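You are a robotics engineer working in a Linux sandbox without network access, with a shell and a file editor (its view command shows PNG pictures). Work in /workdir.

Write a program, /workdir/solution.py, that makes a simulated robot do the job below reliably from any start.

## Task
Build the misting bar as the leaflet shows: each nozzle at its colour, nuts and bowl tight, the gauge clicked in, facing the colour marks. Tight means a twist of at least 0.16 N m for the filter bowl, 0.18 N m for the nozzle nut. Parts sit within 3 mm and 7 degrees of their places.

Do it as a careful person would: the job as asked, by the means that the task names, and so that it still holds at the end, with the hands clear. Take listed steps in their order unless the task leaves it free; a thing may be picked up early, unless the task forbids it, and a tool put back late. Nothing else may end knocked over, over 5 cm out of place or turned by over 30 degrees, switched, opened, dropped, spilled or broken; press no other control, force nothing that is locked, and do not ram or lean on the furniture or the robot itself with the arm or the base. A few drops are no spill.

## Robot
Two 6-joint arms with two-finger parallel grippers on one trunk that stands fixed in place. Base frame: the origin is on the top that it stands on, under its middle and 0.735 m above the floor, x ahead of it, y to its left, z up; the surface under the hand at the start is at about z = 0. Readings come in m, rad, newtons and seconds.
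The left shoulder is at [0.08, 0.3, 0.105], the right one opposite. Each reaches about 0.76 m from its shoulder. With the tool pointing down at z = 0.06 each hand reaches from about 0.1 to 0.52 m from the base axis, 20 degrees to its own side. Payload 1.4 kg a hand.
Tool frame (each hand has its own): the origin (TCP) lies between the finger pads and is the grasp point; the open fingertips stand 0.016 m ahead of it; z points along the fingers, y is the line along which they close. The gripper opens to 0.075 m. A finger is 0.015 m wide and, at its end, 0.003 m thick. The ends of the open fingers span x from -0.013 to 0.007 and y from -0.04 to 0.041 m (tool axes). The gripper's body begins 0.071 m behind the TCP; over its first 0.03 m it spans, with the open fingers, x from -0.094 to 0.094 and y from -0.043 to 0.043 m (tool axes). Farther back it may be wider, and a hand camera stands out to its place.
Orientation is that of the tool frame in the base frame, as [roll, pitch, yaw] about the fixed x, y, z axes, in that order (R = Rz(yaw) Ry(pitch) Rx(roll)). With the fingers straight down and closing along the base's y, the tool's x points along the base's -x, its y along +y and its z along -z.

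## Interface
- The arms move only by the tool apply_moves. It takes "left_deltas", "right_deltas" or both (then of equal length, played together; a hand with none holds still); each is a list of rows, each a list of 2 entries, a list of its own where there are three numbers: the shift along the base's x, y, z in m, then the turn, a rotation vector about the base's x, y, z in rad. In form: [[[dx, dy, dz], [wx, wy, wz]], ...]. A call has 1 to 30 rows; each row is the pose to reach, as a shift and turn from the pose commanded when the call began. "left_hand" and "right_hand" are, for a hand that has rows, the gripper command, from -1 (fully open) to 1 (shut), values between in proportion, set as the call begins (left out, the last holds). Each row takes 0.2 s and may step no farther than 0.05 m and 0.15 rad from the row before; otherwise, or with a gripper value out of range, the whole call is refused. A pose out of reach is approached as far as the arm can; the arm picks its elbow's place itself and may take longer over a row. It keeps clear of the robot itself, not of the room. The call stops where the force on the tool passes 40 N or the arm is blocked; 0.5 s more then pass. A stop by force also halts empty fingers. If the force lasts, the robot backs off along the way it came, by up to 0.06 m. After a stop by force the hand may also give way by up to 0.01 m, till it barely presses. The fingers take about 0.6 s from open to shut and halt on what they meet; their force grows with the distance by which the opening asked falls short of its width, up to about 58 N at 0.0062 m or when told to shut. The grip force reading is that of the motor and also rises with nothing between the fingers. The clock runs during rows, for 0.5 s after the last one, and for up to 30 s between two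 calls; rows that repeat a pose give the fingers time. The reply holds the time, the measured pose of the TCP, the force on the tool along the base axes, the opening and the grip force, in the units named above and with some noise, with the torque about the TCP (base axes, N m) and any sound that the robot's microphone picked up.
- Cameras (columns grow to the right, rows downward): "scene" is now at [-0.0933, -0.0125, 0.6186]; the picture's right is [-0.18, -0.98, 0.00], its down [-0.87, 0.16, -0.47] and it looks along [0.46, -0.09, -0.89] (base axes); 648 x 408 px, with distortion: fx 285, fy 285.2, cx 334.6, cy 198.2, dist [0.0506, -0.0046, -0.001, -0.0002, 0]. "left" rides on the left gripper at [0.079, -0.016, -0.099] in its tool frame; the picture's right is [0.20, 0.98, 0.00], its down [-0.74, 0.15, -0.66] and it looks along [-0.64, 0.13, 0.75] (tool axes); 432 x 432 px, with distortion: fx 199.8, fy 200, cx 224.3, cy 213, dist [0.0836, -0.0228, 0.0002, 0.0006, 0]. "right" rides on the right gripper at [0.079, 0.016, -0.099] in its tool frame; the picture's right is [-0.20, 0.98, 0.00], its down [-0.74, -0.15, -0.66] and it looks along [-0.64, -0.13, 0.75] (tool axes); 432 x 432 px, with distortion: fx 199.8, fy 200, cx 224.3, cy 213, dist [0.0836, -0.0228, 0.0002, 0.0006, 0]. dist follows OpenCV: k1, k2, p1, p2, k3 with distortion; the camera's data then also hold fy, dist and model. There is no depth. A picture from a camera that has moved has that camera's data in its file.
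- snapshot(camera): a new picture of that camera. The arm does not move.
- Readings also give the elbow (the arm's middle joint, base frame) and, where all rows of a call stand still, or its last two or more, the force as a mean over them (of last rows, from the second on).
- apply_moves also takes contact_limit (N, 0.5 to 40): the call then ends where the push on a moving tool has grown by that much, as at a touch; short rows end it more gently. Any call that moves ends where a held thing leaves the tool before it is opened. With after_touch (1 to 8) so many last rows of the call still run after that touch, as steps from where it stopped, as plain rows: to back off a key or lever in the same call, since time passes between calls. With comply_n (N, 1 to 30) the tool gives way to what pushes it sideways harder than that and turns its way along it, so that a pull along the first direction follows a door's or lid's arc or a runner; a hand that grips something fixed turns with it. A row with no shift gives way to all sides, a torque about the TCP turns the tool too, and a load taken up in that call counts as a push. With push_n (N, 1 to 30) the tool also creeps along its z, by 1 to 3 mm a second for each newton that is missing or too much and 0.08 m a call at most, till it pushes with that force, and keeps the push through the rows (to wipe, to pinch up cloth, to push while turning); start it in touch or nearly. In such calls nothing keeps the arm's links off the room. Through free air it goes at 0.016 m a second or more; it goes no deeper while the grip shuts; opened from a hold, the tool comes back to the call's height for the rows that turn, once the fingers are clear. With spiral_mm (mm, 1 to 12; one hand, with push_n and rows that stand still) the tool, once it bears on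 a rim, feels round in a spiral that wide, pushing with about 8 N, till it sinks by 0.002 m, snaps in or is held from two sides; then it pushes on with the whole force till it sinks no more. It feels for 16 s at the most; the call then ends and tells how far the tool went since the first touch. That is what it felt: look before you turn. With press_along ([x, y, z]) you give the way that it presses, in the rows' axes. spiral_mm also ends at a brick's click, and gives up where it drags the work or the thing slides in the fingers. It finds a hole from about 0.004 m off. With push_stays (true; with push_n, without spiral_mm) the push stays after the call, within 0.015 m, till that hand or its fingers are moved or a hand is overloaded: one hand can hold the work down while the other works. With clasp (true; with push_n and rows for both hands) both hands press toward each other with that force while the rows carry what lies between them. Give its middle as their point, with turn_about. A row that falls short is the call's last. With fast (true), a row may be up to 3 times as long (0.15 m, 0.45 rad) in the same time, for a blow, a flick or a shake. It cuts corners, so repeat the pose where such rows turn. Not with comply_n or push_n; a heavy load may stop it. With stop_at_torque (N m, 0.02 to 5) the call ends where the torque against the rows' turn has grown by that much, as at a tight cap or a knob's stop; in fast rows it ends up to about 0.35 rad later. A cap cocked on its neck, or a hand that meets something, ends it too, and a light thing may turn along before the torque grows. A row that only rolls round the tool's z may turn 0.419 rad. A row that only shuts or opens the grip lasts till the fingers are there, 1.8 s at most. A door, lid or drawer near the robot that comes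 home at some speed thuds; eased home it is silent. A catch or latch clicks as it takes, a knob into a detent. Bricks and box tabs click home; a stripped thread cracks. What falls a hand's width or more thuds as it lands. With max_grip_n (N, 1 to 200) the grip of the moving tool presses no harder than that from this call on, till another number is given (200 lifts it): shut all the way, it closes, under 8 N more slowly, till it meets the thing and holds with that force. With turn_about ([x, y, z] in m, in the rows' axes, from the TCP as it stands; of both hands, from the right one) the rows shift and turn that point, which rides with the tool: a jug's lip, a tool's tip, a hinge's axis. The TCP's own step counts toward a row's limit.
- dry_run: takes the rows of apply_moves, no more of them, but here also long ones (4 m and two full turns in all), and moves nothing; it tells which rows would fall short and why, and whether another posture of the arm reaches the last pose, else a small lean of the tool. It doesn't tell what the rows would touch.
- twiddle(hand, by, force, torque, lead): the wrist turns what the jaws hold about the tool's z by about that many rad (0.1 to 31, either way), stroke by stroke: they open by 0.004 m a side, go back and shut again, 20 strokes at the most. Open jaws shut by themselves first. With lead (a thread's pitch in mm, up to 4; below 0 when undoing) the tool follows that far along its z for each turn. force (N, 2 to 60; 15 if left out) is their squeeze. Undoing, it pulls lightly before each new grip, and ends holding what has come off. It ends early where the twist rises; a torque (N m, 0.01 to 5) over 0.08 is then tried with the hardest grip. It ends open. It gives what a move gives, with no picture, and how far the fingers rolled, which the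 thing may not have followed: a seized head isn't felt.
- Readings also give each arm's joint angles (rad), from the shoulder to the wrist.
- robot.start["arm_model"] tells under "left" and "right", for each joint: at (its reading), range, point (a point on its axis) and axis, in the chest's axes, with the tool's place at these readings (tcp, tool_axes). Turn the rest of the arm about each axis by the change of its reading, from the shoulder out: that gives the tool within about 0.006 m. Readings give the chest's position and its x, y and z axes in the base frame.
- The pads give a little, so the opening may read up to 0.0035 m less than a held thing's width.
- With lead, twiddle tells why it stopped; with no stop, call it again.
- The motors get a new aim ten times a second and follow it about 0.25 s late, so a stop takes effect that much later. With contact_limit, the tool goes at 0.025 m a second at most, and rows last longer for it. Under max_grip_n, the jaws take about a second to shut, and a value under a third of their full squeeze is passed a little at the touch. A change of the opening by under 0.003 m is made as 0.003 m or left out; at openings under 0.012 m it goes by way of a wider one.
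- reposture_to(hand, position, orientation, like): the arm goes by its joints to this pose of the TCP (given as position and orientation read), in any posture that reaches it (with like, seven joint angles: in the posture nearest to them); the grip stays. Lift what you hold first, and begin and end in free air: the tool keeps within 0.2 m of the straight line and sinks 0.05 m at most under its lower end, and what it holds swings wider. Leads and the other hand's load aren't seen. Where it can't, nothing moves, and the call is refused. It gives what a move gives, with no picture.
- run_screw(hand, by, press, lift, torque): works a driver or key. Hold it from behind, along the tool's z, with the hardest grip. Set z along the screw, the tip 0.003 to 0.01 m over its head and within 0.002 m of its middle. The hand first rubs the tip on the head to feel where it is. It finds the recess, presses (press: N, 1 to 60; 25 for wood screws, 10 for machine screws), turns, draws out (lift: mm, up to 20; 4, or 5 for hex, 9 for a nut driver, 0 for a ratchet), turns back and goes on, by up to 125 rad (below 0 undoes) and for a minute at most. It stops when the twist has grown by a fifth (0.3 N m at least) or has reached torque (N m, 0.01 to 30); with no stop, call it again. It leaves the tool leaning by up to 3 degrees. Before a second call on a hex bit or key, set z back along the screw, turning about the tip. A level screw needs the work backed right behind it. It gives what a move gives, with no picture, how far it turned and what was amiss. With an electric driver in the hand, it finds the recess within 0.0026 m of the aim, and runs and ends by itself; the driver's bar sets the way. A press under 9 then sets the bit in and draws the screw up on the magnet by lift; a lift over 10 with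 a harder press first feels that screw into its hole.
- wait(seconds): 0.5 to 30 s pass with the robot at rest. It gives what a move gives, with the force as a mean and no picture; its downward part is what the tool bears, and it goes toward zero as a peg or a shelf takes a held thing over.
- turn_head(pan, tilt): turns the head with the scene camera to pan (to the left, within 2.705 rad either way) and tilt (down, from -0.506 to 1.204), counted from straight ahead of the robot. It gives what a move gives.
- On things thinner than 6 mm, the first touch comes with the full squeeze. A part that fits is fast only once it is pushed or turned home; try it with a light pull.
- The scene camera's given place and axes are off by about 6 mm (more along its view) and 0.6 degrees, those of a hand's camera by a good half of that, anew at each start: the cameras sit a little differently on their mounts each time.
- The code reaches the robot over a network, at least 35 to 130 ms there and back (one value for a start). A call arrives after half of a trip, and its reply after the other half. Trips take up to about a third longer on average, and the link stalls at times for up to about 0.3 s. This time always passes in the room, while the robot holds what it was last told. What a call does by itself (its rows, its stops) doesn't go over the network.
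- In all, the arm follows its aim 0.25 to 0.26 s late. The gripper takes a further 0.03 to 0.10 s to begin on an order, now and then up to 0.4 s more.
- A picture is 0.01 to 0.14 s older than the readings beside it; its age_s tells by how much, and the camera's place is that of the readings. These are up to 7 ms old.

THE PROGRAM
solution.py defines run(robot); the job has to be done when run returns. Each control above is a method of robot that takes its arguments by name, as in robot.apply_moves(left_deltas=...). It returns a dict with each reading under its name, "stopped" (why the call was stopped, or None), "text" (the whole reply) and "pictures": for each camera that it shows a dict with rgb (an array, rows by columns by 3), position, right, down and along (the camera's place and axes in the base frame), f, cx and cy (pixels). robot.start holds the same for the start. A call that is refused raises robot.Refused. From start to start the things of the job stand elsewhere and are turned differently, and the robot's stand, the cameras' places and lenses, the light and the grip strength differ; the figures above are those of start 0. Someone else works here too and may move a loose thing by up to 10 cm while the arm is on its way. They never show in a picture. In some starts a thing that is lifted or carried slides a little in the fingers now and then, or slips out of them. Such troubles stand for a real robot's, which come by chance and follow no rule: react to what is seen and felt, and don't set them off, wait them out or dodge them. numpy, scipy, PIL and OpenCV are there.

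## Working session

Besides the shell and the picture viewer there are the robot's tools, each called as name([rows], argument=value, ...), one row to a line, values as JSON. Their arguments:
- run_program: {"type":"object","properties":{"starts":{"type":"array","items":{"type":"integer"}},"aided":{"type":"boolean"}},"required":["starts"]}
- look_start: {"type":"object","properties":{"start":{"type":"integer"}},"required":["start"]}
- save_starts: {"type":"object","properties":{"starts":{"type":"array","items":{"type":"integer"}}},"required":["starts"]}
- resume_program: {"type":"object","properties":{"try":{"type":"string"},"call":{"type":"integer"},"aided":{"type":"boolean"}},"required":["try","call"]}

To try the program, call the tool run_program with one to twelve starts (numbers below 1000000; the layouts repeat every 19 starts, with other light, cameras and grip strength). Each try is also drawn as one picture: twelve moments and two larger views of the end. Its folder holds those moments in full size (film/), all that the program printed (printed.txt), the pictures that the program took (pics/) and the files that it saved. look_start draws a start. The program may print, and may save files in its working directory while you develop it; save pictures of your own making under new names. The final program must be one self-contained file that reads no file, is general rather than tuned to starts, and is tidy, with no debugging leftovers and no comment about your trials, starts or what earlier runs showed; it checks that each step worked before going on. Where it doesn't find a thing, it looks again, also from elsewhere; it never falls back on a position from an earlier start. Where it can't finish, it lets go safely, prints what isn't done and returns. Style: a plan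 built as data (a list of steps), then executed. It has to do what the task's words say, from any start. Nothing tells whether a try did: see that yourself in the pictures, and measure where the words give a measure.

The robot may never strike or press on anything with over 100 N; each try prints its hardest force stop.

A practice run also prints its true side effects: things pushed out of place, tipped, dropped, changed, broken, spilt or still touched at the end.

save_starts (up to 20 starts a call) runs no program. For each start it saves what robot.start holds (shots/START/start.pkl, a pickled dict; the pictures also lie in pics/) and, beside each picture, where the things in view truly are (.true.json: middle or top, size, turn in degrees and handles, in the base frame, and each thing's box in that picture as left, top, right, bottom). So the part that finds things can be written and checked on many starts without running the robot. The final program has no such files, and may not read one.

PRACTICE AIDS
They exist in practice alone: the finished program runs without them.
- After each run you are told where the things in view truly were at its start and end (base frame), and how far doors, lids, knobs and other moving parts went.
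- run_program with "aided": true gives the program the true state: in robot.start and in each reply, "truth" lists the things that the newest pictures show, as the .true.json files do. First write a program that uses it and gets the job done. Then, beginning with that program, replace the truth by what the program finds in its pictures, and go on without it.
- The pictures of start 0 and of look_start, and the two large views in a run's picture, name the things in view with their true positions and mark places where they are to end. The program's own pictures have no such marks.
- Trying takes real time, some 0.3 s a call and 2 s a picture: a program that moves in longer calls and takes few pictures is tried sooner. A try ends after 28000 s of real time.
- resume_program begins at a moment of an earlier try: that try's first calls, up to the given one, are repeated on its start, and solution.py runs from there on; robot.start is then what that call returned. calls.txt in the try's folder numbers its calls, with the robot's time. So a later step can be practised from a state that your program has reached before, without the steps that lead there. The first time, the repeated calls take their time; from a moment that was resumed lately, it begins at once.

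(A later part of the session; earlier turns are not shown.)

```bash
cd /workdir; cat src/ma_hands.py
```

```text
from m9_scout import *  # dev

# ---------------------------------------------------------------- taking and putting parts

PAD = np.array([0.001, 0, 0.01])


def moved_with(kind, tool, before, after):
    """The tool pose that holds a part at the pose after as this one holds it at the pose before."""
    centre = before.inv(tool(PAD))[2] * Z
    turn = turn_onto(before.axis, after.axis) if kind.round else after.R @ before.R.T
    return tool.turned(turn, before(centre)).shifted(after(centre) - before(centre))


class Handler(Scout):
    """Picks parts up, checks how they sit in the fingers, and puts them down or into holes."""

    @staticmethod
    def above(arm, tool, lift, rise):
        """Joint angles of the tool lifted straight up as far as it goes, and swung up to the whole rise."""
        path = arm.line(tool, tool.shifted(lift * Z))
        if not len(path):
            raise Setback(f"the {arm.hand} arm cannot reach that far")
        return np.vstack([arm.rig.swung(path[-1], PAD, tool(PAD)[2] + rise), path[::-1]])

    def withdraw(self, arm, rise):
        """Takes the hand straight up, as far as the arm has room."""
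        tool, terrain = arm.tool, self.bench.terrain()
        now, swung = self.planner.body_room(arm, np.array([arm.links, arm.rig.swung(arm.links, PAD, tool(PAD)[2] + rise)]), terrain)
        least = min(now, 0) - 0.006
        if tool.p[2] > 0.07 and swung > least:
            arm.swing(PAD, tool(PAD)[2] + rise, 0.008)
        else:
            way = self.above(arm, tool, min(rise, 0.025), rise)[::-1]
            arm.follow(way[np.cumprod(self.planner.body_room(arm, way, terrain) > least) > 0], 0.2)

    def look_down(self, part, leg, unlike=None):
        """Brings the hand over the part. Returns a picture from there or, if views to differ from are given,
        from another side on the way."""
        arm = leg.arm
        view = None if unlike is None else self.look_at(part.middle, unlike, [arm])
        self.travel(arm, self.above(arm, leg.tool, 0.02, 0.035)[0], leg.opening)
        view = view or self.bench.look(arm)
        self.bench.calibrate(arm, [view], sigmas=(0.002,) * 3 + (0.008,) * 3)
        return view

    def look_again(self, part, leg, view):
        """Tries whether another way of lying explains the view better, and looks from a second side if it does."""
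        def rival(views):
            other = finder.identify([part.kind], middle, views, world, 0.02)
            return other if other and other.worth > 1.05 * part.worth else None

        finder, middle, world = self.bench.finder, part.middle, self.bench.world(part)
        other = rival([view])
        if other and part.worth and abs(other.tip - part.tip) > 15 * DEG:
            log("   second side", round(other.tip / DEG), other.worth, part.worth)  # dev
            views = [view, self.look_down(part, leg, [view])]
            finder.appraise(part, views, world)
            other = rival(views) or (None if part.worth else other)
        if other:
            part.pose, part.sure, part.perch = other.pose, other.sure, None

    def approach(self, part, leg):
        """Brings the hand over the part, and its pose and the leg up to date. Returns whether the leg still holds."""
        bench, before, middle, perch = self.bench, part.pose, part.middle, part.perch
        views, world = [self.look_down(part, leg)], bench.world(part)
        while len(views) < 3 and exposure(views[-1], part, world) < 0.7:
            views.append(self.look_down(part, leg, views[1:]))
        view = views[-1]
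        bench.finder.follow_up(part, view, world)
        if part.sure < 1.2 or part.leaning:
            shot(view, [part], f"doubt {part.sure:.2f}", part.middle)  # dev
            self.look_again(part, leg, view)
        shot(view, [part], f"recheck {part.sure:.2f}", part.middle)  # dev
        compare(f"recheck {part.sure:.2f}", part)  # dev
        if part.sure < 0.7:
            part.pose, part.perch = before, perch
            fit = bench.finder.refine(part, [view], world)
            if presence(part, fit, [view], world) < 0.45 or norm(part.middle - middle) > 0.005:
                bench.parts.remove(part)
        bench.audit(view)
        if part not in bench.parts:
            raise Setback(f"the {part.kind.name} is not where it was", middle)
        turn = angle_between(part.pose.axis, before.axis) if part.kind.round else norm(part.pose.minus(before)[3:])
        leg.tool = moved_with(part.kind, leg.tool, before, part.pose)
        return norm(part.middle - middle) < 0.014 and turn < 14 * DEG and joint_room(leg.arm.rig.joints(leg.tool)) > 0.02

    def pick(self, part, leg):
        """Takes the part as the leg has it, corrected by a last look, and lifts it."""
        bench, kind, before = self.bench, part.kind, part.pose
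        arm, tool, width, opening = leg.arm, leg.tool, leg.width, leg.opening
        way = self.above(arm, tool, 0.02, 0.03)
        if min(self.planner.hand_room(arm, way, opening, bench.terrain(part)).min(),
               self.planner.body_room(arm, way, bench.terrain(part), leeway=1.0).min()) < -0.005:
            raise Setback(f"there is no room for the fingers at the {kind.name}")
        slope = arm.rig.slopes(way[-1], PAD)[:, 1]
        hover = np.clip(0.004 * abs(slope[2]) / norm(slope[:2]), 0.004, 0.01)
        arm.follow(np.vstack([way[:-3], arm.rig.swung(way[-1], PAD, tool(PAD)[2] + hover)]), 0.2)
        view = bench.look(arm)
        fit = bench.finder.refine(part, [view], bench.world(part), ((4, 3), (2, 2)))
        shot(view, [part], f"last {fit.quality:.2f} {fit.count}", part.middle)  # dev
        compare(f"last {fit.quality:.2f}", part)  # dev
        if fit.quality < 0.4:
            part.pose = before
        tool = moved_with(kind, tool, before, part.pose)
        arm.trim(PAD, tool(PAD), 0.0011, 2)
        left = arm.sink(PAD, tool(PAD)[2])
        if left > 0.003:
            left = arm.sink(PAD, tool(PAD)[2], 6.0)
        log("pick at", mm(arm.tool(PAD) - tool(PAD)), (rotvec(arm.tool.R @ tool.R.T) / DEG).round(1))  # dev
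        held = arm.tool.inv @ part.pose
        if left < 0.0045:
            arm.grip(0, 4, max_grip_n=kind.squeeze)
        log("gripped", arm.width, width)  # dev
        if not -0.004 < arm.width - width < 0.003:
            arm.grip(opening)
            self.withdraw(arm, 0.03)
            raise Setback(f"the fingers missed the {kind.name}", part.middle)
        centre, spindle = held(held.inv(PAD)[2] * Z), held.R[:, 2 if kind.round else 0]
        if kind.ends and abs(spindle[1]) > 0.85:
            centre, squared = held(width / 2 * Z), unit(spindle * Y)
        else:
            squared = unit(spindle * [1, 0, 1]) if leg.squaring or abs(spindle[1]) < 0.2 else spindle
        held = held.turned(turn_onto(spindle, squared), centre).shifted(-Y * centre[1])
        arm.part, arm.in_hand, arm.as_gripped, arm.holding, arm.clearest = part, held, held, arm.width, 0.85
        bench.parts.remove(part)
        part.seat = part.perch = None
        self.withdraw(arm, 0.03)
        if not self.measure_hold(arm, bench.look(arm), True):
            print(f"the {kind.name} is hard to see between the fingers")

    def measure_hold(self, arm, view, fresh=False):
        """Measures how the part sits between the fingers. Returns whether the picture showed it.

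        Unless it is fresh from the grip, a part that has moved has most likely slid along its own axis.
        The gauge's stem counts as much as its dial, which looks the same however it is turned."""
        part, tool, world, before = arm.part, arm.tool, self.bench.world(), arm.in_hand
        upward = unit(before.axis * [1, 0, 1] - 0.001 * Z)
        sideways = np.cross(Y, upward)
        axes = tool.R @ np.array([sideways, Y, upward]).T
        shifts = (0.0018, 0.0004, 0.0013) if fresh else (0.0008, 0.0004, 0.0025)
        turns = ({STRAINER: 0.06, GAUGE: 0.08, BOWL: 0.03}.get(part.kind, 0.015), 0.06, 0.02)

        def fitted(start, anchor, reaches=(4, 3, 2, 2), gap=1.5):
            body = Body(part.model, tool @ start, shadowed=True)
            prior = prior_about(tool(PAD), body.pose.p, shifts + turns, axes)
            fit = fit_body(body, [view], world, prior, reaches, tool @ anchor, gap)
            weights = 1 + 5 * (part.kind is GAUGE) * (fit.heights < 0.0235)
            return fit.borne @ weights / max(weights.sum(), 40), tool.inv @ body.pose

        def moved(pose):
            return norm(pose(part.model.points) - before(part.model.points), axis=1).mean()

        def worth(found):
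            return found[0] - 10 * moved(found[1])

        def likeliest(pose):
            """Of the poses along the line of sight, which all look alike, the one nearest to how it was gripped."""
            centre = before.inv(PAD)[2] * Z
            ray = unit(tool(pose(centre)) - view.pose.p)
            along, off = ray @ axes / shifts, (arm.as_gripped(centre) - pose(centre)) @ tool.R.T @ axes / shifts
            return pose.shifted(along @ off / (along @ along) * ray @ tool.R)

        quality, held = fitted(before, arm.as_gripped)
        if quality < arm.clearest - 0.1 or moved(held) > 0.002:
            log("   doubt hold %.2f" % quality, mm(moved(held)))  # dev
            slides = [*itertools.product((0, -5, 5), repeat=2), (-10, 0), (0, -9), (0, 9)]
            tips = (0, -11, 11) + (-25, 25, -42, 42) * bool(fresh and quality < 0.5 and part.kind is STRAINER)
            starts = [before.turned(about(Y, tip * DEG), PAD).shifted((up * upward + side * sideways) * MM)
                      for tip in tips for up, side in slides]
            starts += [before.turned(about(sideways, 3 * skew * turns[0]), PAD) for skew in (-1, 1)]
            rough = sorted((fitted(start, start, (5, 2), 2.5) for start in starts), key=worth)[-3:]
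            other, slid = max((fitted(likeliest(start), likeliest(start)) for _, start in rough), key=worth)
            if other > max(quality + 0.12, 0.5):
                quality, held, arm.as_gripped = other, slid, slid
            arm.clearest = np.clip(quality + 0.03, 0.6, arm.clearest)
        if quality > 0.35:
            arm.in_hand = held
            arm.as_gripped = held if fresh else arm.as_gripped
        part.pose = tool @ arm.in_hand
        change, S.q = held.minus(before), quality  # dev
        shot(view, [Body(part.model, part.pose, shadowed=True)], f"held {quality:.2f}", part.middle, 0.04)  # dev
        compare(f"held {quality:.2f} {mm(change[:3])} {(change[3:] / DEG).round(1)}", part)  # dev
        return quality > 0.35

    def let_go(self, arm, part, pose, rise=0.03):
        """Opens the fingers, notes that the part is now at this pose, and takes the hand up."""
        arm.part, part.pose = None, pose
        self.bench.parts.append(part)
        arm.grip(min(arm.width + 0.013, arm.OPEN))
        self.withdraw(arm, rise)

    def put_pose(self, arm, station):
        tool = self.planner.put_pose(arm, station, self.bench.terrain())
        if tool is None:
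            raise Setback(f"the {arm.part.kind.name} cannot be put there as it is held")
        return tool

    def put_down(self, arm, station):
        """Sets the held part on the board."""
        bench, part = self.bench, arm.part
        self.travel(arm, self.above(arm, self.put_pose(arm, station), 0.015, 0.025)[0])
        view = bench.look(arm)
        self.measure_hold(arm, view)
        tool = self.put_pose(arm, station)
        way = self.above(arm, tool, 0.015, 0.02)
        self.travel(arm, way[0])
        arm.follow(way[:-1], 0.15)
        points = arm.in_hand(part.model.points)
        lowest = points[tool(points)[:, 2].argmin()]
        arm.sink(lowest, tool(lowest)[2] - 0.005, 1.0, 0.004)
        log("put down", mm(arm.tool(lowest)[2] - tool(lowest)[2]), "tip %.0f" % (angle_between((arm.tool @ arm.in_hand).axis, Z) / DEG))  # dev
        shift = (arm.tool @ arm.in_hand)(part.model.centre) - station.pose(part.model.centre)
        self.let_go(arm, part, station.pose.shifted(shift * [1, 1, 0]))

    def sight_hole(self, arm, hole):
        """Measures the held part and the hole in one picture. Returns the picture and the mouth's place."""
        view = self.bench.look(arm)
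        self.measure_hold(arm, view)
        seen = self.bench.sight(hole.body, view, [arm.part])
        if hole.body is self.bench.bar and (seen is None or norm(seen.pose(hole.mouth) - hole.body.pose(hole.mouth)) > 0.006):
            raise Setback("the bar has moved", bar_moved=True)
        seen = seen or hole.body
        shot(view, [arm.part, seen], "hover", seen.pose(hole.mouth), 0.03, 256)  # dev
        return view, seen.pose(hole.mouth)

    def line_up(self, arm, hole, height, offset, tolerance):
        """Hovers with the foot at this height over the hole, where a swing takes it in. Returns the mouth's place."""
        mouth = hole.body.pose(hole.mouth)
        for look in range(3):
            above = arm.tool(arm.in_hand.p)[2] - mouth[2] - height
            if abs(above) > 0.0015:
                arm.swing(arm.in_hand.p, mouth[2] + height)
                arm.rest()
            mouth = self.sight_hole(arm, hole)[1]
            miss = arm.miss(arm.in_hand.p, mouth + offset)
            log("  line up", mm(miss), mm(arm.tool(arm.in_hand.p)[2] - mouth[2]), "tip %.1f" % (arm.part.tip / DEG))  # dev
            if norm(miss) < tolerance * (1 + look / 3) or look == 2:
                break
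            arm.trim(arm.in_hand.p, mouth + offset, 0.7 * tolerance)
        return mouth

    def bring_over(self, arm, station):
        """Carries the held part over a hole, so that it comes to stand as planned when it swings down to the mouth."""
        bench, hole = self.bench, station.hole
        for _ in range(3):
            mouth = hole.body.pose(hole.mouth)
            tool = self.put_pose(arm, station)
            meant, landing = tool @ arm.in_hand, arm.line(tool, tool.shifted(hole.depth * Z))[-1]
            self.travel(arm, arm.rig.swung(landing, arm.in_hand.p, mouth[2] + hole.hovers[0] + 0.01))
            view, mouth = self.sight_hole(arm, hole)
            if hole.under and bench.gone(hole.under, view, 0.4):
                raise Setback(f"the {hole.under.kind.name} has left its place", mouth)
            landed = arm.rig.tool(arm.rig.swung(arm.links, arm.in_hand.p, mouth[2])) @ arm.in_hand
            turn = angle_between(landed.axis, meant.axis) if arm.part.kind.round else norm(landed.minus(meant)[3:])
            log("  over", mm(landed.p - mouth), "turn %.1f" % (turn / DEG), "lean %.0f" % (angle_between(meant.axis, Z) / DEG), "tool %.0f" % (angle_between(tool.axis, -Z) / DEG))  # dev
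            if turn < 3 * DEG + station.slack / 3 and norm(landed.p - mouth) < 0.007:
                return

    def feed(self, arm, station, mouth, needed):
        """Lowers the held part's foot into a hole, feeling for it if it meets the rim. Returns whether it is in."""
        foot, reach, caught = arm.in_hand.p, max(station.hole.depth + 0.001, needed + 0.0015), False
        for _ in range(3):
            sunk = reach - arm.sink(foot, mouth[2] - reach, 2.0, 0.0045)
            log("  sunk", mm(sunk), mm(arm.tool(foot) - mouth), "bearing %.1f" % arm.bearing, caught)  # dev
            if norm((arm.tool(foot) - mouth)[:2]) > 0.008:
                break
            if sunk > needed - 0.0035 * caught:
                return True
            caught = station.filling and arm.scrub(foot, 0.0028)
            if not caught:
                break
        return False

    def enter(self, arm, station, needed):
        """Feeds the held part's foot into a hole, at least this deep."""
        hole = station.hole
        self.bring_over(arm, station)
        for height in hole.hovers[:-1]:
            self.line_up(arm, hole, height, np.zeros(3), 0.0015)
        for tap in range(5 if station.filling else 7):
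            offset = about(Z, 2.4 * tap) @ X * (0.002 * (tap > 1) if station.filling else 0.0035 * (tap > 0))
            mouth = self.line_up(arm, hole, hole.hovers[-1], offset, 0.8 * hole.play)
            log("  tap", tap)  # dev
            if norm(arm.miss(arm.in_hand.p, mouth + offset)) > 0.006:
                break
            if self.feed(arm, station, mouth, needed):
                self.sight_hole(arm, hole)  # dev
                return
            view, mouth = self.sight_hole(arm, hole)
            foot = arm.tool(arm.in_hand.p)
            along = (foot - view.pose.p) * (mouth[2] - foot[2]) / (foot - view.pose.p)[2]
            log("  touch", mm(foot - mouth), mm(along))  # dev
            if norm(along) < 0.005 and len(hole.hovers) == 1 and station.filling:
                arm.in_hand = arm.as_gripped = arm.in_hand.shifted(along @ arm.tool.R)
        self.withdraw(arm, hole.hovers[0] + 0.01)
        raise Setback(f"the {arm.part.kind.name} does not go in")

    def set_aside(self, arm, station):
        """Leaves the held part at a station on its way."""
        if station.hole:
            self.enter(arm, station, 0.7 * station.hole.depth - 0.01 * np.sin(station.slack) * arm.part.kind.round)
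            self.let_go(arm, arm.part, station.pose)
        else:
            self.put_down(arm, station)

    def fetch(self, part, goal, shunned):
        """Returns the arm that holds the part fit for the goal, after putting it down and taking it anew if need be."""
        for _ in range(8):
            leg = self.planner.way(part, goal, self.bench.waystations(part), self.bench.terrain(part), shunned)
            if leg is None:
                self.bench.parts.remove(part)
                raise Setback(f"there is no way to take the {part.kind.name}", part.middle)
            arm, tool, station = leg.arm, leg.tool, leg.station  # dev
            log("--- leg", arm.hand, "tilt %.0f" % (grasps_of(part.kind).tilt[S.grasp[0]] / DEG), "style", grasps_of(part.kind).style[S.grasp[0]], S.grasp[1:], "total %.1f" % S.total, arm.rig.joints(tool).round(2), "goal" if station is goal else (mm(station.pose.p), bool(station.hole)))  # dev
            shunned.append((leg.arm, leg.tool))
            if not self.approach(part, leg):
                log("!!! has moved")  # dev
                shunned.pop()
                continue
            self.pick(part, leg)
            if leg.station is goal:
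                return leg.arm
            self.set_aside(leg.arm, leg.station)
            shunned.clear()
        raise Setback(f"the {part.kind.name} does not come to lie as needed")

    def locate(self, part, place, views, amiss):
        """Fits a part to the views, at or above this place on the bar and, if asked, leaning or on the rim there.
        Returns how well the views bear it out."""
        world, fits = self.bench.world(), []
        starts = [(place.shifted(rise * Z), 10 * rise) for rise in (0, 0.004, 0.009)]
        stem = part.kind.stem[0] * MM
        for side in about(Z, np.arange(6) * np.pi / 3)[:, :, 0] if amiss else ():
            ways = [(16, 0, 0.003)] + [(30, 0, 0.85 * stem), (0, 0.006, stem)] * bool(stem)
            starts += [(place.turned(about(side, lean * DEG), place.p).shifted(aside * side + rise * Z), 0.15)
                       for lean, aside, rise in ways]
        for part.pose, doubt in starts:
            fit = fit_body(part, views, world, stiffness((0.0015, 0.0015, 0.004, 0.06, 0.06, 0.2)), (5, 3, 2, 2), gap=1.5)
            fits.append((presence(part, fit, views, world) - doubt, part.pose))
        quality, part.pose = max(fits, key=lambda f: f[0])
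        return quality

    def inspect(self, arm, part, seat, leeway):
        """Looks at a part that should be at this seat on the bar, and from other sides while in doubt.
        Returns how well the pictures bear it out, and whether it sits right, give or take the leeway in height."""
        bench, place, taken, views, verdict = self.bench, self.bench.bar.pose @ seat, [], [], None
        for look in range(3):
            part.pose = place
            view = bench.look(arm) if arm and not look else self.look_at(part.middle, taken, arm and [arm])
            taken += [view] * bool(view)
            seen = view and bench.sight(bench.bar, view)
            if seen and norm(seen.pose(seat.p) - place.p) < 0.006:
                view.carry(bench.bar.pose @ seen.pose.inv @ view.pose)
                views.append(view)
            if views:
                quality, off = self.locate(part, place, views, len(views) > 1), part.pose.minus(place)
                verdict = quality, (norm(off[:2]) < 0.0025 and abs(off[2]) < leeway
                                    and norm(off[3:5] if part.kind.round else off[3:]) < 6.5 * DEG)
                shot(views[-1], [part], f"inspect {quality:.2f}", part.middle)  # dev
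                compare(f"inspect {len(views)} {quality:.2f} {mm(off[:3])} {verdict[1]}", part)  # dev
                if verdict[1] and quality > 0.5 or len(views) > 1 and quality < 0.1:
                    break
        if verdict is None:
            raise Setback("the bar has moved", bar_moved=True)
        return verdict

    def come_over(self, arm, part, tools, opening):
        """Brings the hand over a part on the bar. Returns the tool poses as corrected by a look at the bar."""
        bench = self.bench
        self.make_way(arm, arm.rig.joints(tools))
        self.travel(arm, self.above(arm, tools[0], 0, 0.04)[0], opening)
        seen = bench.sight(bench.bar, bench.look(arm))
        if seen is None or norm(seen.pose(part.seat.p) - bench.bar.pose(part.seat.p)) > 0.006:
            raise Setback("the bar has moved", bar_moved=True)
        return tools.shifted(seen.pose(part.seat.p) - bench.bar.pose(part.seat.p))

    def twist(self, arm, part, tools, squeeze, pace, limit):
        """Grips a part at the first tool pose, turns it through the others unless the twist grows to the limit,
        and lets go. Returns how far the fingers rolled and the twist at the end."""
        width, start = part.kind.turning[0] * MM, tools[0](PAD)
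        log("  at", mm(arm.tool(PAD) - start))  # dev
        arm.trim(PAD, start, 0.002, 2)
        if abs(arm.tool(PAD)[2] - start[2]) > 0.003:
            arm.swing(PAD, start[2])
        arm.grip(0, max_grip_n=squeeze)
        held, roll = -0.004 < arm.width - width < 0.003, arm.q[5]
        stopped = held and arm.follow(arm.rig.joints(tools), pace, (-2.5 * Z, PAD), stop_at_torque=limit)
        rolled, twist = abs(arm.q[5] - roll), np.inf if stopped else arm.moment[2]
        log("  stroke", squeeze, arm.width, "turned %.0f" % (rolled / DEG), mm(arm.tool(PAD) - tools[-1](PAD)), arm.force, arm.moment, twist)  # dev
        arm.grip(width + 0.014)
        if not held:
            self.withdraw(arm, 0.04)
            raise Setback(f"the fingers lost the {part.kind.name}", part.middle)
        return rolled, twist

    def screw(self, part, torque, most):
        """Runs a part down its thread with a light grip, then tightens it slowly with a firm one until the twist
        is this torque above that of free turning. Returns the arm and how far it turned, or None after the most."""
        bench, (width, _, light, firm) = self.bench, part.kind.turning
        stroke = self.planner.stroke(part.kind, bench.bar.pose(part.seat.p) - 0.003 * Z, bench.terrain(part))
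        if stroke is None:
            raise Setback(f"there is no room to turn the {part.kind.name}")
        arm, tools = stroke
        log("stroke", arm.hand, 5 * len(tools.p), "tilt %.0f" % (angle_between(tools.axis[0], -Z) / DEG))  # dev
        tools = self.come_over(arm, part, tools, width * MM + 0.014)
        rolls, middle = arm.rig.joints(tools)[:, 5], len(tools.p) // 2
        arm.follow(arm.rig.joints(tools[:1]), 0.2)
        turned, idle, drift, seated, tight = 0.0, 0.18, np.zeros(3), False, False
        for count in range(40):
            first, now = (middle - 3) * seated, abs(rolls - arm.q[5]).argmin()
            way = tools[np.linspace(now, first, abs(now - first) + 1).astype(int)]
            if count and seated:
                arm.follow(arm.rig.joints(way), 0.7)
            elif count:
                arm.follow(arm.rig.joints(way.shifted(-np.linspace(0 * drift, drift, len(way.p)))))
                drift = np.clip(drift + 0.8 * (arm.tool(PAD) - tools[0](PAD)) * (now > middle), -0.006, 0.006)
            if seated:
                rolled, twist = self.twist(arm, part, tools[first:first + 7], firm, 0.2, idle + torque + 0.1)
            else:
                rolled, twist = self.twist(arm, part, tools, light, 1.0, torque)
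            turned, idle = turned + rolled, np.clip(twist, 0.08, idle)
            tight, seated = seated and twist > idle + torque, twist > idle + torque / 2
            if tight or turned > most and not seated:
                break
        self.withdraw(arm, 0.04)
        return arm, turned if tight else None

    def bear_down(self, arm, point, forces):
        """Presses a point of the tool straight down, harder and harder, until there is a click."""
        arm.clicked = False
        top = arm.tool(point)  # dev
        try:
            for force in itertools.takewhile(lambda _: not arm.clicked, forces):
                arm.send(np.tile(arm.q + arm.strain(arm.q, -force * Z, point), (2, 1)))
                log("  push", force, mm(arm.tool(point) - top), arm.force, arm.clicked)  # dev
        except Setback as setback:
            print(setback)
        arm.rest()
        return arm.clicked

    def push_in(self, arm, pose):
        """Turns the held part in its socket to face like this pose and pushes it in. Returns whether it clicked."""
        tool, foot = arm.tool, arm.in_hand.p
        turn = pose.minus(tool @ arm.in_hand)[5]
        log("  facing %.1f" % (turn / DEG))  # dev
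        if abs(turn) > 1.5 * DEG:
            arm.follow(arm.line(tool, tool.turned(about(Z, turn), tool(foot))), 0.15)
        arm.grip(0, 2, max_grip_n=55)
        return self.bear_down(arm, foot, np.arange(8, 29, 4))

    def press(self, part):
        """Presses on the gauge's rim with both fingertips until it clicks in."""
        bench, opening, tips = self.bench, 0.022, np.array([0.001, 0, 0.016])
        R = np.array([about(Z, spin * DEG) @ about(Y, tilt * DEG) @ DOWN for spin in (0, 180) for tilt in range(-30, 31, 5)])
        tools = bench.bar.pose @ part.seat @ Pose(0.062 * Z - R @ tips, R)
        costs = np.array([self.planner.rate(arm, tools, np.full(len(R), opening), Station(None, 0.0, gap=0.0),
                                            bench.terrain(part)) for arm in self.arms])
        if costs.min() == np.inf:
            raise Setback("the gauge's top is out of reach")
        a, best = np.unravel_index(costs.argmin(), costs.shape)
        arm = self.arms[a]
        rim = self.come_over(arm, part, tools[[best]], opening)[0](tips)
        arm.swing(tips, rim[2] + 0.008)
        arm.trim(tips, rim, 0.0012)
        left = arm.sink(tips, rim[2] - 0.006)
        log("  on rim", mm(arm.tool(tips) - rim))  # dev
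        clicked = left > 0.002 and self.bear_down(arm, tips, np.arange(12, 37, 4))
        self.withdraw(arm, 0.035)
        if not clicked:
            raise Setback("the gauge does not click in", part.middle)
```

```bash
cd /workdir; cat src/mb_job.py; cat dev/mh.py; cat dev/ed.py
```

```text
from ma_hands import *  # dev
import traceback  # dev

# ---------------------------------------------------------------- the plan and its execution

@dataclass(eq=False)
class Step:
    """One part to be fitted. Heights are those of its foot over the table, in mm.

    y: its port along the bar. mouth: where it enters. release: where it is let go. rest: where it then stays.
    home: where it is when fastened. torque: the twist with which it is screwed down; without, it is clicked in.
    hovers: the heights over the mouth at which it is lined up. entry: how far below the mouth it counts as in.
    tilt: how far the tool may lean from its axis. under: the step whose part lies beneath it.
    The other fields tell how the work on it has gone."""
    name: str
    kind: Kind
    y: float
    mouth: float
    release: float
    rest: float
    home: float = None
    torque: float = 0.0
    hovers: tuple = (4,)
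    entry: float = 5
    tilt: float = 50
    under: "Step" = None
    part: Part = None
    turned: float = 0.0
    setbacks: int = 0
    reached: bool = False
    troubled: bool = False

    @property
    def leeway(self):
        """How much higher or lower than expected the part may rest."""
        return 0.008 if self.home else 0.0025

    def seat(self, height):
        return Pose(np.array([0, self.y, height]) * MM)

    def station(self, bench):
        under = self.under and self.under.part
        centre = under.seat.p if under and under.kind is STRAINER else self.seat(0).p
        hole = Hole(bench.bar, np.r_[centre[:2], self.mouth * MM], (self.mouth - self.release) * MM,
                    tuple(height * MM for height in self.hovers), under=under)
        return Station(bench.bar.pose @ Pose(hole.mouth - hole.depth * Z), hole.depth, tilt=self.tilt * DEG, gap=0.011, hole=hole)


def make_plan(marks):
    """The leaflet's steps in their order. marks: the colours of the marks from the filter's end on."""
    screen = Step("screen in the filter head", SCREEN, FILTER_Y, PORT_TOP, 69, 68.5)
    bowl = Step("bowl screwed over the screen", BOWL, FILTER_Y, PORT_TOP, 76, 76.5, 69.5, 0.26, (47, 6), 0.8, 20, screen)
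    strainers = [Step(f"strainer in the {colour} port", STRAINER, y, PORT_TOP, 68, 62.8) for colour, y in zip(marks, PORT_Y)]
    nozzles = [Step(f"{colour} nozzle on its strainer", NOZZLES[colour], step.y, 83.6, 79.8, 79.8, entry=3.2, tilt=35, under=step)
               for colour, step in zip(marks, strainers)]
    nuts = [Step(f"nut screwed over the {colour} nozzle", NUT, step.y, PORT_TOP, 75.5, 75.5, 68.7, 0.26, (35, 13), 2.2, 25, step)
            for colour, step in zip(marks, nozzles)]
    gauge = Step("gauge clicked in, facing the marks", GAUGE, GAUGE_Y, GAUGE_TOP, 65, 63, 62.5, tilt=35)
    return [screen, bowl, *strainers, *nozzles, *nuts, gauge]


class Job(Handler):
    """Carries the steps out, and tries each again from what the cameras show when it fails."""

    ATTEMPTS, THREAD = 10, 1200 * DEG

    def __init__(self, robot):
        super().__init__(robot)
        self.plan, self.setback, self.last_seen, self.shunned = [], None, None, []

    def seated(self, step):
        return step.part in self.bench.parts and step.part.seat is not None

    def done(self, step):
        return self.seated(step) and (step.part.fast or not step.home)

    def loose_part(self, step):
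        """A loose part of the step's kind, looked for anew if none is known. They are used up along the bar."""
        for search in (False, True):
            if search:
                self.search_again(step.kind, self.last_seen)
            parts = [part for part in self.bench.parts if part.kind is step.kind and not part.seat]
            if parts:
                return max(parts, key=lambda part: self.bench.bar.pose.inv(part.middle)[1] - 0.03 * part.tip)
        raise Setback(f"the {step.kind.name} is nowhere to be seen")

    def approve(self, arm, step, height, leeway, trust=0.25):
        """Sees that the step's part sits at this height, give or take the leeway. Returns whether it is there at all.

        trust: how little the pictures need to bear it out if it seems to sit right."""
        bench, part, wanted = self.bench, step.part, step.seat(height)
        quality, right = self.inspect(arm, part, wanted, leeway)
        there = quality >= (trust if right else 0.42)
        if not there:
            bench.parts.remove(part)
        elif not right:
            part.seat, part.perch = None, part.pose
        else:
            part.seat = wanted.shifted(np.clip((bench.bar.pose.inv @ part.pose).p - wanted.p, -0.0006, 0.0006) * [1, 1, 0])
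        bench.move_bar(bench.bar.pose)
        if part.perch:
            raise Setback(f"the {step.kind.name} does not sit right", part.middle)
        return there

    def confirm(self, arm, step, height, leeway):
        if not self.approve(arm, step, height, leeway):
            raise Setback(f"the {step.kind.name} is not in its place", step.part.middle)

    def adopt(self, step):
        """Looks whether a part that went missing during this step has come to rest at its seat."""
        step.part = Part(step.kind.model, self.bench.bar.pose @ step.seat(step.rest), kind=step.kind)
        self.bench.parts.append(step.part)
        try:
            return self.approve(None, step, step.rest, step.leeway, 0.45)
        finally:
            if not (step.part.seat or step.part.perch) and step.part in self.bench.parts:
                self.bench.parts.remove(step.part)

    def fit(self, step):
        """Brings a part to its seat."""
        if step.reached and step.kind in self.bench.missing() and self.adopt(step):
            return
        bench, goal, part = self.bench, step.station(self.bench), self.loose_part(step)
        arm = self.fetch(part, goal, self.shunned)
        step.reached = True
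        self.enter(arm, goal, step.entry * MM)
        clicked = step.kind is GAUGE and self.push_in(arm, goal.pose)
        step.part, step.turned, part.seat, part.fast = part, 0.0, step.seat(step.rest), clicked
        self.let_go(arm, part, bench.bar.pose @ part.seat, 0.035)
        if clicked:
            self.settle(step)
        else:
            self.confirm(arm, step, step.rest, step.leeway)

    def fasten(self, step):
        """Screws or presses a part home."""
        if step.troubled:
            self.confirm(None, step, (step.rest + step.home) / 2, step.leeway + 0.003)
        if step.torque:
            arm, turned = self.screw(step.part, step.torque, 1.5 * self.THREAD)
            if turned is None:
                raise Setback(f"the {step.kind.name} does not come tight", step.part.middle)
            step.turned += turned
            if step.turned < self.THREAD / 2:
                self.confirm(arm, step, step.home, 0.005)
        else:
            self.press(step.part)
        self.settle(step)

    def settle(self, step):
        """Notes that the step's part is home."""
        step.part.fast, step.part.seat = True, step.seat(step.home)
        self.bench.move_bar(self.bench.bar.pose)

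    def put_away(self, arm):
        """Sets down what the hand holds, at the first free place where it can."""
        standing, lying = self.bench.waystations(arm.part)
        stations = [Station(each.pose, slack=slack) for slack in (10 * DEG, 45 * DEG, 90 * DEG)
                    for each in standing + lying if not each.hole]
        station = next((each for each in stations if self.planner.put_pose(arm, each, self.bench.terrain())), None)
        if station is None:
            raise Setback(f"there is no place to put the {arm.part.kind.name}")
        self.put_down(arm, station)

    def recover(self, setback):
        """Frees the hands and finds the bar again if it is in doubt."""
        self.last_seen = setback.place
        for arm in self.arms:
            if arm.shut and not arm.part:
                arm.grip(min(arm.width + 0.014, arm.OPEN))
            if self.planner.hand_room(arm, arm.links[None], arm.width, self.bench.terrain(), self.load(arm))[0] < 0.004:
                self.withdraw(arm, 0.035)
        if setback.bar_moved:
            self.follow_bar()
        for arm in self.arms:
            if arm.part:
                self.put_away(arm)

    def attempt(self, name, action):
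        """Recovers from the last setback, if any, and does the action. Returns whether that went well."""
        try:
            if self.setback and self.plan:
                self.recover(self.setback)
            self.setback = None
            checkpoint(self, name)  # dev
            action()
        except Exception as error:
            self.setback = error if isinstance(error, Setback) else Setback(str(error))
            log("!!!", error if isinstance(error, Setback) else traceback.format_exc())  # dev
            print(f"{name}: {error}")
        return self.setback is None

    def prepare(self):
        """Looks the bench over and makes the plan."""
        if any(self.attempt("survey", self.survey) for _ in range(3)):
            self.plan = make_plan(self.bench.marks)

    def work(self):
        """Goes on with the first step that is not done, until all are or one keeps failing."""
        while (step := next((step for step in self.plan if not self.done(step)), None)) and step.setbacks < self.ATTEMPTS:
            step.troubled = not self.attempt(step.name, lambda: (self.fasten if self.seated(step) else self.fit)(step))
            step.setbacks += step.troubled
            if not step.troubled:
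                self.shunned.clear()

    def clear_hands(self):
        if not all([self.retire(arm) for arm in self.arms]):
            raise Setback("an arm cannot get out of the way")

    def finish(self):
        """Sets down whatever is still held, raises the hands clear and tells what is not done."""
        if self.bench.bar:
            any(self.attempt("clearing the hands", self.clear_hands) for _ in range(4))
        undone = [step.name for step in self.plan if not self.done(step)] if self.plan else ["any of the steps"]
        print("Not done: " + "; ".join(undone) if undone else "The misting bar is built.")


def run(robot):
    cv2.setNumThreads(1)
    job = Job(robot)
    job.prepare()
    job.work()
    job.finish()
# replay measure_hold over the carries of runs: mh.py OUT RUNGLOB
import sys; sys.path.insert(0,'/workdir/dev')
from vw import *
from multiprocessing import Pool
def carries(run):
    out,cur=[],[]
    for c in calls(run):
        v=getview(run,c)
        if v.held and (not cur or (cur[0].held[0]==v.held[0] and cur[0].hand==v.hand)): cur.append(v)
        else:
            if cur: yield cur
            cur=[v] if v.held else []
    if cur: yield cur
def one(run):
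    R=[]
    for vs in carries(run):
        k=KINDS[vs[0].held[0]]
        if len(sys.argv)>3 and sys.argv[3] not in k.name: continue
        pass; part=Part(k.model,Pose(),kind=k); arm=types.SimpleNamespace(part=part,in_hand=vs[0].held[1],as_gripped=vs[0].held[1],clearest=.85)
        for i,v in enumerate(vs[:7]):
            arm.tool=v.tool; me=types.SimpleNamespace(bench=types.SimpleNamespace(world=lambda:v.fix+v.parts)); t0=time.process_time()
            Handler.measure_hold(me,arm,v,i==0); P=v.true@part.pose; m=P(k.model.centre)
            T=truth(v,k.name)
            if not T: continue
            t=min(T,key=lambda t:norm(m-t['centre'])); e=m-t['centre']
            if norm(e)>.025: continue
            tip=part.tip/DEG; ray=unit(part.middle-v.pose.p)
            R.append((run,v.call,k.name,i,S.q,norm(e)/MM,e@ray/MM,min(abs(tip-t['tilt']),abs(180-tip-t['tilt'])),time.process_time()-t0))
    return R
if __name__=='__main__':
    runs=[d.split('/')[-1] for g in sys.argv[2].split(',') for d in sorted(glob.glob('/workdir/runs/'+g))]
    with Pool(2) as p: R=sum(p.map(one,runs,1),[])
    pickle.dump(R,open(f'/tmp/mh_{sys.argv[1]}.pkl','wb'))
    for n in ('strainer','nozzle','nut','screen','bowl','gauge'):
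        A=np.array([r[4:] for r in R if n in r[2]])
        if len(A): print(n,len(A),'q %.2f'%A[:,0].mean(),'err med %.1f'%np.median(A[:,1]),'>4:',(A[:,1]>4).sum(),'>6:',(A[:,1]>6).sum(),'tilt>7:',(A[:,3]>7).sum(),'>15:',(A[:,3]>15).sum(),'ray %.1f +-%.1f'%(np.median(A[:,2]),A[:,2].std()),'t %.2f'%A[:,4].mean())
    print([(r[0][-2:],r[1],r[2][:3],r[3],round(float(r[4]),2),round(r[5]),round(r[6]),round(r[7])) for r in R if r[5]>6 or r[7]>15][:30])
def sub(f,a,b,n=1):
    import glob
    f=glob.glob(f'/workdir/src/{f}*.py')[0]; s=open(f).read(); assert a in s,(f,a); open(f,'w').write(s.replace(a,b,n))
```

```bash
cd /workdir; cat src/m6_arm.py; cat dev/build.py | head -60
```

```text
from m5_find import *  # dev

# ---------------------------------------------------------------- driving a soft arm

class Setback(Exception):
    """Something did not go as planned; the step is tried again from what the cameras show."""

    def __init__(self, what, place=None, bar_moved=False):
        super().__init__(what)
        self.place, self.bar_moved = place, bar_moved


def subdivided(hand, path, shift, turn):
    """The joint path with points put in so that the tool steps no farther than this."""
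    while True:
        tools = forward(hand, path)
        steps = np.maximum(norm(np.diff(tools.p, axis=0), axis=1) / shift,
                           norm(rotvec(tools.R[1:] @ np.swapaxes(tools.R[:-1], 1, 2)), axis=1) / turn)
        steps = np.maximum(steps, abs(np.diff(path, axis=0)).max(1) / (1.5 * turn))
        if steps.max() <= 1:
            return path
        path = np.concatenate([path[:1]] + [np.linspace(a, b, int(n) + 2)[1:] for a, b, n in zip(path, path[1:], steps)])


def paced(hand, path, pace):
    """Points along a joint path, one for each row, that start briskly and ease to a stop."""
    path = subdivided(hand, path, 0.01, 0.03)
    tools = forward(hand, path)
    steps = np.maximum(norm(np.diff(tools.p, axis=0), axis=1) / 0.045,
                       norm(rotvec(tools.R[1:] @ np.swapaxes(tools.R[:-1], 1, 2)), axis=1) / 0.135)
    along = np.r_[0, np.cumsum(np.maximum(steps, abs(np.diff(path, axis=0)).max(1) / 0.2) + 1e-9)]
    left, step = [0.0], 0.06
    while left[-1] < along[-1]:
        left.append(left[-1] + min(step, pace, 0.6 * (along[-1] - left[-1]) + 0.3))
        step *= 2.2
    marks = along[-1] * (1 - np.array(left[::-1]) / left[-1])
    return np.stack([np.interp(marks, along, joint) for joint in path.T], 1)


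class Arm:
    """One arm: its readings, its last command, and moves that allow for the friction and play of its joints."""

    PLAY = np.array([0.17, 0.08, 0.02, 0.03, 0.12, 0.09]) * DEG
    FRICTION = np.array([7.2, 6, 6, 12, 15.2, 15]) * 1e-3
    DRAG = np.array([0, 2.2, 2.2, 6, 0, 0]) * 1e-3
    SCATTER = np.array([0.002, 0.002, 0.002, 0.0012, 0.0012, 0.0012])
    STIFFNESS = np.array([80.0, 80, 80, 10, 10, 10])
    DITHER = np.r_[np.repeat(np.linspace(1.5, 0.6, 6) * (-1.0) ** np.arange(6), 2), 0]
    OPEN = 0.075

    def __init__(self, robot, hand):
        self.robot, self.hand, self.other, self.clicked, self.shut = robot, hand, None, False, False
        self.note(robot.start)
        self.aim, self.aim_known, self.play = self.q, False, np.zeros(6)
        self.rig = Rig(hand, self.reading.inv @ View(robot.start["pictures"][hand]).pose)
        self.sightings, self.finger_sightings = {}, {}
        self.part = self.in_hand = self.as_gripped = self.holding = self.clearest = None

    def note(self, reply):
        def read(name):
            return np.array(reply[f"{self.hand}_{name}"])

        self.reading = Pose(read("position"), Rotation.from_euler("xyz", read("orientation")).as_matrix())
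        joints, solved = np.delete(read("joint angles"), 2), inverse(self.hand, self.reading)
        self.q = solved if abs(solved - joints).max() < 0.006 else joints
        self.width, self.force, self.moment = float(read("width")), read("wrist_force"), read("moment")
        self.clicked |= any(sound in reply.get("text", "").partition("heard")[2] for sound in ("snap", "click"))
        return reply

    @property
    def links(self):
        return self.q - self.play

    @property
    def tool(self):
        return self.rig.tool(self.links)

    def friction(self, q=None):
        """How far each joint lags behind its command when it moves, and how far it sags besides."""
        load = self.DRAG * gravity_load(self.hand, self.q if q is None else q)
        return self.FRICTION + abs(load), 0.18 * load

    @property
    def lean(self):
        """Which way the command pulls each joint: 1 or -1 where it is about to move."""
        lag, sag = self.friction()
        return (self.aim + sag - self.q) / lag

    def anchor(self, q=None):
        """Gives the arm an absolute command, so that later rows start from a known pose. Needs free air."""
        q = np.clip(self.q if q is None else q, LIMITS[:, 0] + 0.01, LIMITS[:, 1] - 0.01)
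        pose = forward(self.hand, q)
        try:
            self.note(self.robot.reposture_to(hand=self.hand, position=pose.p.tolist(), like=np.insert(q, 2, 0).tolist(),
                                              orientation=Rotation.from_matrix(pose.R).as_euler("xyz").tolist()))
            self.aim, self.aim_known = q, True
        except self.robot.Refused as refusal:
            print(f"the {self.hand} arm keeps its last command: {refusal}")

    def _take_up_play(self, before, aims):
        q, play, travel, lag = before, self.play, 0, self.friction()[0]
        for aim in aims:
            step = np.clip(q, aim - lag, aim + lag) - q
            q, play, travel = q + step, np.clip(play + step, -self.PLAY, self.PLAY), travel + abs(step)
        self.play = np.where(travel > 0.01, play, np.clip(self.play + self.q - before, -self.PLAY, self.PLAY))

    def _play_rows(self, rows, options):
        """One call. Returns what was amiss, or None. A stop sets both arms' commands to where they are."""
        before, deltas = self.q, forward(self.hand, rows).minus(forward(self.hand, self.aim)).reshape(-1, 2, 3)
        reply = self.note(self.robot.apply_moves(**{f"{self.hand}_deltas": deltas.tolist()}, **options))
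        self.aim, short = rows[-1], "out of reach" in reply["text"]
        self._take_up_play(before, rows)
        record(self)  # dev
        if reply["stopped"] or short:
            for arm in (self, self.other):
                arm.note(reply)
                arm.aim, arm.aim_known = arm.q, False
        if "leant on" in reply["text"] or short and abs(self.q - rows[-1]).max() > 0.06:
            return reply["stopped"] or "blocked"
        return reply["stopped"]

    def send(self, aims, width=None, **options):
        """Commands these joint angles, one row each. Returns whether a torque that was asked for ended the move."""
        aims = np.clip(aims, LIMITS[:, 0] - 0.02, LIMITS[:, 1] + 0.02)
        aims = subdivided(self.hand, np.vstack([self.aim, aims]), 0.049, 0.148)[1:]
        if width is not None:
            options[f"{self.hand}_hand"], self.shut = float(np.clip(1 - 2 * width / self.OPEN, -1, 1)), width == 0
        for rows in np.array_split(aims, (len(aims) + 29) // 30):
            way, amiss = np.vstack([self.q, rows]), self._play_rows(rows, options)
            if self.part and (amiss and "left the tool" in amiss or self.width < self.holding - 0.006):
                name, self.part = self.part.kind.name, None
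                raise Setback(f"the {name} slipped out of the fingers", self.tool.p)
            if amiss and "torque" in amiss:
                return True
            if amiss and "blocked" in amiss:
                refuge = way[max(norm(way - self.q, axis=1).argmin() - 3, 0)]
                refuge = refuge + self.friction()[0] * np.clip((refuge - self.q) / 0.003, -1, 1)
                self._play_rows(subdivided(self.hand, np.array([self.aim, refuge]), 0.03, 0.1)[1:31], {})
            if amiss:
                raise Setback(f"the {self.hand} arm was stopped: {amiss.partition(';')[0]}")
        return False

    def follow(self, path, pace=1.0, push=None, **options):
        """Takes the links through these joint angles, leading each joint by what its friction holds back.

        push: a force to exert meanwhile, and the point of the tool where it acts."""
        path = paced(self.hand, np.vstack([self.links, path]), pace)
        (lags, sags), lean = self.friction(path), np.clip(self.lean, -1, 1)
        slack, aims = self.aim + sags[0] - self.links - (lags[0] + self.PLAY) * lean, []
        for before, q, lag, sag in zip(path, path[1:], lags[1:], sags[1:]):
            lean = np.clip(lean + (q - before) / 0.003, -1, 1)
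            slack = slack * np.clip(1 - abs(q - before) / 0.01, 0, 1)
            aims.append(q + (lag + self.PLAY) * lean - sag + slack + (self.strain(q, *push) if push else 0))
        return self.send(np.array(aims), **options)

    def strain(self, q, force, point):
        """How far the command must lie beyond the joints for a point of the tool to exert this force."""
        return force @ self.rig.slopes(q, point) / self.STIFFNESS

    def line(self, start, goal):
        """Joint angles along the straight way between two tool poses, as far as it is in reach."""
        change = goal.minus(start)
        share = np.linspace(0, 1, int(max(norm(change[:3]) / 0.006, norm(change[3:]) / 0.05)) + 2)[:, None]
        path = self.rig.joints(Pose(start.p + share * change[:3], rot(share * change[3:]) @ start.R))
        room = joint_room(path)
        return path[np.cumprod(room > np.clip(room[0] - 0.005, -0.06, -0.01)) > 0]

    def rest(self):
        """Takes the strain off the joints."""
        self.send(self.q[None])

    def grip(self, width, rows=3, **options):
        """Sets the opening with the arm at rest, and once more if the call is cut short."""
        held = self.part
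        try:
            self.send(np.tile(self.q, (rows, 1)), width=width, **options)
        except Setback:
            if held:
                raise
            self.send(np.tile(self.q, (rows, 1)), width=width, **options)

    def swing(self, point, height, step=0.004, ease=True):
        """Takes a point of the tool to a height with the shoulder alone, which leaves the other joints undisturbed."""
        change, (lag, sag) = (self.rig.swung(self.links, point, height) - self.links)[1], self.friction()
        begin = self.q[1] - sag[1] + np.sign(change) * lag[1] * max(np.sign(change) * self.lean[1], 0.85)
        share = np.linspace(0, 1, int(abs(height - self.tool(point)[2]) / step) + 3)[1:]
        aims = np.tile(self.q if ease else self.aim, (len(share), 1))
        aims[:, 1] = begin + change * (1 - (1 - share) ** 1.6)
        self.send(aims)

    @property
    def bearing(self):
        """Roughly the force with which the shoulder presses down, beyond its friction."""
        lever = max(norm((self.reading.p - shoulder(self.hand))[:2]), 0.25)
        return ((self.lean - 1) * self.friction()[0] * self.STIFFNESS)[1] / lever

    def sink(self, point, height, force=2.0, stage=0.006):
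        """Swings a point of the tool down in stages, to a height or until it bears on something or the wrist gives.
        Returns what is left."""
        for count in range(12):
            before, above = self.q, self.tool(point)[2] - height
            if above < 0.0007:
                break
            self.swing(point, height + max(above - stage, 0), 0.0025, ease=not count)
            given = self.rig.slopes(self.links, point)[2, 2:] @ (self.q - before)[2:]
            log("    sink", mm(self.tool(point)[2] - height), mm(given), "%.1f" % self.bearing) if S.fine else 0  # dev
            if self.bearing > force or given > max(0.4 * min(above, stage), 0.0008) or count > 1 and not self.aim_known:
                break
        return self.tool(point)[2] - height

    def scrub(self, point, reach):
        """Feels for a hole near a point of the tool that bears on its rim: lifts it, sets it down this far to one side
        and zigzags it lightly across to the other. Returns whether it sank in or was caught on the way."""
        start, J = self.tool(point), self.rig.slopes(self.links, point)
        along = np.eye(6)[3] * np.copysign(1 / norm(J[:2, 3]), J[2, 3])
        level, across = -SHOULDER * (J[2] @ along) / J[2, 1], 1 / norm(J[:2, 0])
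        way, up = unit(J @ (along + level)), self.rig.swung(self.links, point, start[2] + 0.002)
        self.follow([up, up - reach * (along + level)], 0.06)
        self.sink(point, start[2] - 0.003, 1.2, 0.003)
        middle, swerve, progress = self.q[0], 1, np.linspace(0, 0.0022, 10)[1:, None]
        for _ in range(9):
            moved, (lag, sag) = self.tool(point) - start, self.friction()
            drag = (np.sign(along[3]) * self.lean[3] - 1) * lag[3]
            log("    scrub along %.1f across %.1f z %.1f drag %.0f" % (moved @ way / MM, np.cross(Z, way) @ moved / MM, moved[2] / MM, drag * 1e3), "%.1f" % self.bearing, mm(self.q[0] - middle) / across)  # dev
            if moved[2] < -0.0014 or drag > 0.032:
                return True
            if moved @ way > reach:
                break
            aims = self.q + progress * (along + level)
            aims[:, 1] += lag[1] - sag[1] + 0.0018 * across
            aims[:, 3] += np.sign(along[3]) * (lag[3] + max(drag, 0)) - sag[3]
            aims[:, 0] = middle + swerve * (lag[0] + self.PLAY[0] + 1.2 * reach * across) * np.repeat([1, -1, 1], 3)
            self.send(aims)
            swerve = -swerve
        return False

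    def miss(self, point, target):
        """How far beside the target a swing would take a point of the tool."""
        return (target - self.rig.tool(self.rig.swung(self.links, point, target[2]))(point))[:2]

    def trim(self, point, target, tolerance, tries=3):
        """Shakes a joint or two into the place from which a swing takes a point of the tool to the target."""
        trail = []  # dev
        for _ in range(tries):
            miss = self.miss(point, target)
            trail.append(mm(miss))  # dev
            if norm(miss) < tolerance:
                break
            if norm(miss) > 0.025:
                raise Setback(f"the {self.hand} hand is too far off its aim")
            J = self.rig.slopes(self.rig.swung(self.links, point, target[2]), point)
            J = J[:2] - np.outer(J[:2, 1] / J[2, 1], J[2])
            choices = []
            for joints in map(list, itertools.chain(*(itertools.combinations((0, 2, 3, 4, 5), n) for n in (1, 2)))):
                A = J[:, joints]
                change = np.linalg.solve(A.T @ A + 4e-5 * np.eye(len(joints)), A.T @ miss)
                scatter = ((A * self.SCATTER[joints]) ** 2).sum()
                choices.append((norm(miss - A @ change) ** 2 + scatter + 1e-4 * change @ change, joints, change))
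            _, joints, change = min(choices, key=lambda c: c[0])
            trail.append(joints)  # dev
            aims, (lag, sag) = np.tile(self.q, (len(self.DITHER), 1)), self.friction()
            aims[:, joints] = (self.links - sag)[joints] + change + np.outer(self.DITHER, np.copysign(lag[joints], change))
            self.send(aims)
            self.play[joints] = 0
        log("   trim", *trail, mm(self.miss(point, target)))  # dev
# concatenates src/m*.py, without the dev lines, into one file
import glob,re,sys,ast
HEAD='''"""Builds the misting bar with two soft arms and their cameras.

The parts, the bar and its board are solid models that are fitted to the pictures. Each arm is first calibrated
on the bar, then the bench is searched for the parts. The plan is a list of steps in the leaflet's order. Each step
fetches a part (putting it down for a better grasp if need be), lines it up with its hole by eye, feels it in,
checks it, and screws or clicks it home. A step that fails is tried again from what the cameras then show.
"""
'''
parts=[]
for f in sorted(glob.glob('/workdir/src/m[1-9ab]_*.py')):
    parts.append(''.join(l for l in open(f) if not l.rstrip().endswith('# dev')).strip('\n'))
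s=HEAD+'\n\n\n'.join(parts)+'\n'
s=re.sub(r'\n{4,}','\n\n\n',s)
t=ast.parse(s)
import builtins,symtable
def undefined(tab,glob_):
    out={x.get_name() for x in tab.get_symbols() if x.is_global() and x.is_referenced() and x.get_name() not in glob_ and not hasattr(builtins,x.get_name())}
    for c in tab.get_children(): out|=undefined(c,glob_)
    return out
tab=symtable.symtable(s,'s','exec'); G={x.get_name() for x in tab.get_symbols() if x.is_assigned() or x.is_imported() or x.is_namespace()}
print('undefined',undefined(tab,G))
names=[n.id for n in ast.walk(t) if isinstance(n,ast.Name) and isinstance(n.ctx,ast.Load)]+[n.attr for n in ast.walk(t) if isinstance(n,ast.Attribute) and isinstance(n.ctx,ast.Load)]
defs={n.name for n in ast.walk(t) if isinstance(n,(ast.FunctionDef,ast.ClassDef))}|G|{n.attr for n in ast.walk(t) if isinstance(n,ast.Attribute) and isinstance(n.ctx,ast.Store)}
print('unused',sorted(d for d in defs if d not in names and not d.startswith('__') and d!='run'))
for fn in ast.walk(t):
    if isinstance(fn,ast.FunctionDef):
        st={n.id for n in ast.walk(fn) if isinstance(n,ast.Name) and isinstance(n.ctx,ast.Store)}|{a.arg for a in fn.args.args}; ld={n.id for n in ast.walk(fn) if isinstance(n,ast.Name) and isinstance(n.ctx,ast.Load)}
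        if st-ld-{'_','self'}: print('unused local',fn.name,st-ld-{'_','self'})
open(sys.argv[1] if len(sys.argv)>1 else '/workdir/solution.py','w').write(s); L=s.split('\n'); print(len(L),'lines; longest',max(map(len,L)),'over 130:',sum(len(l)>130 for l in L))
```

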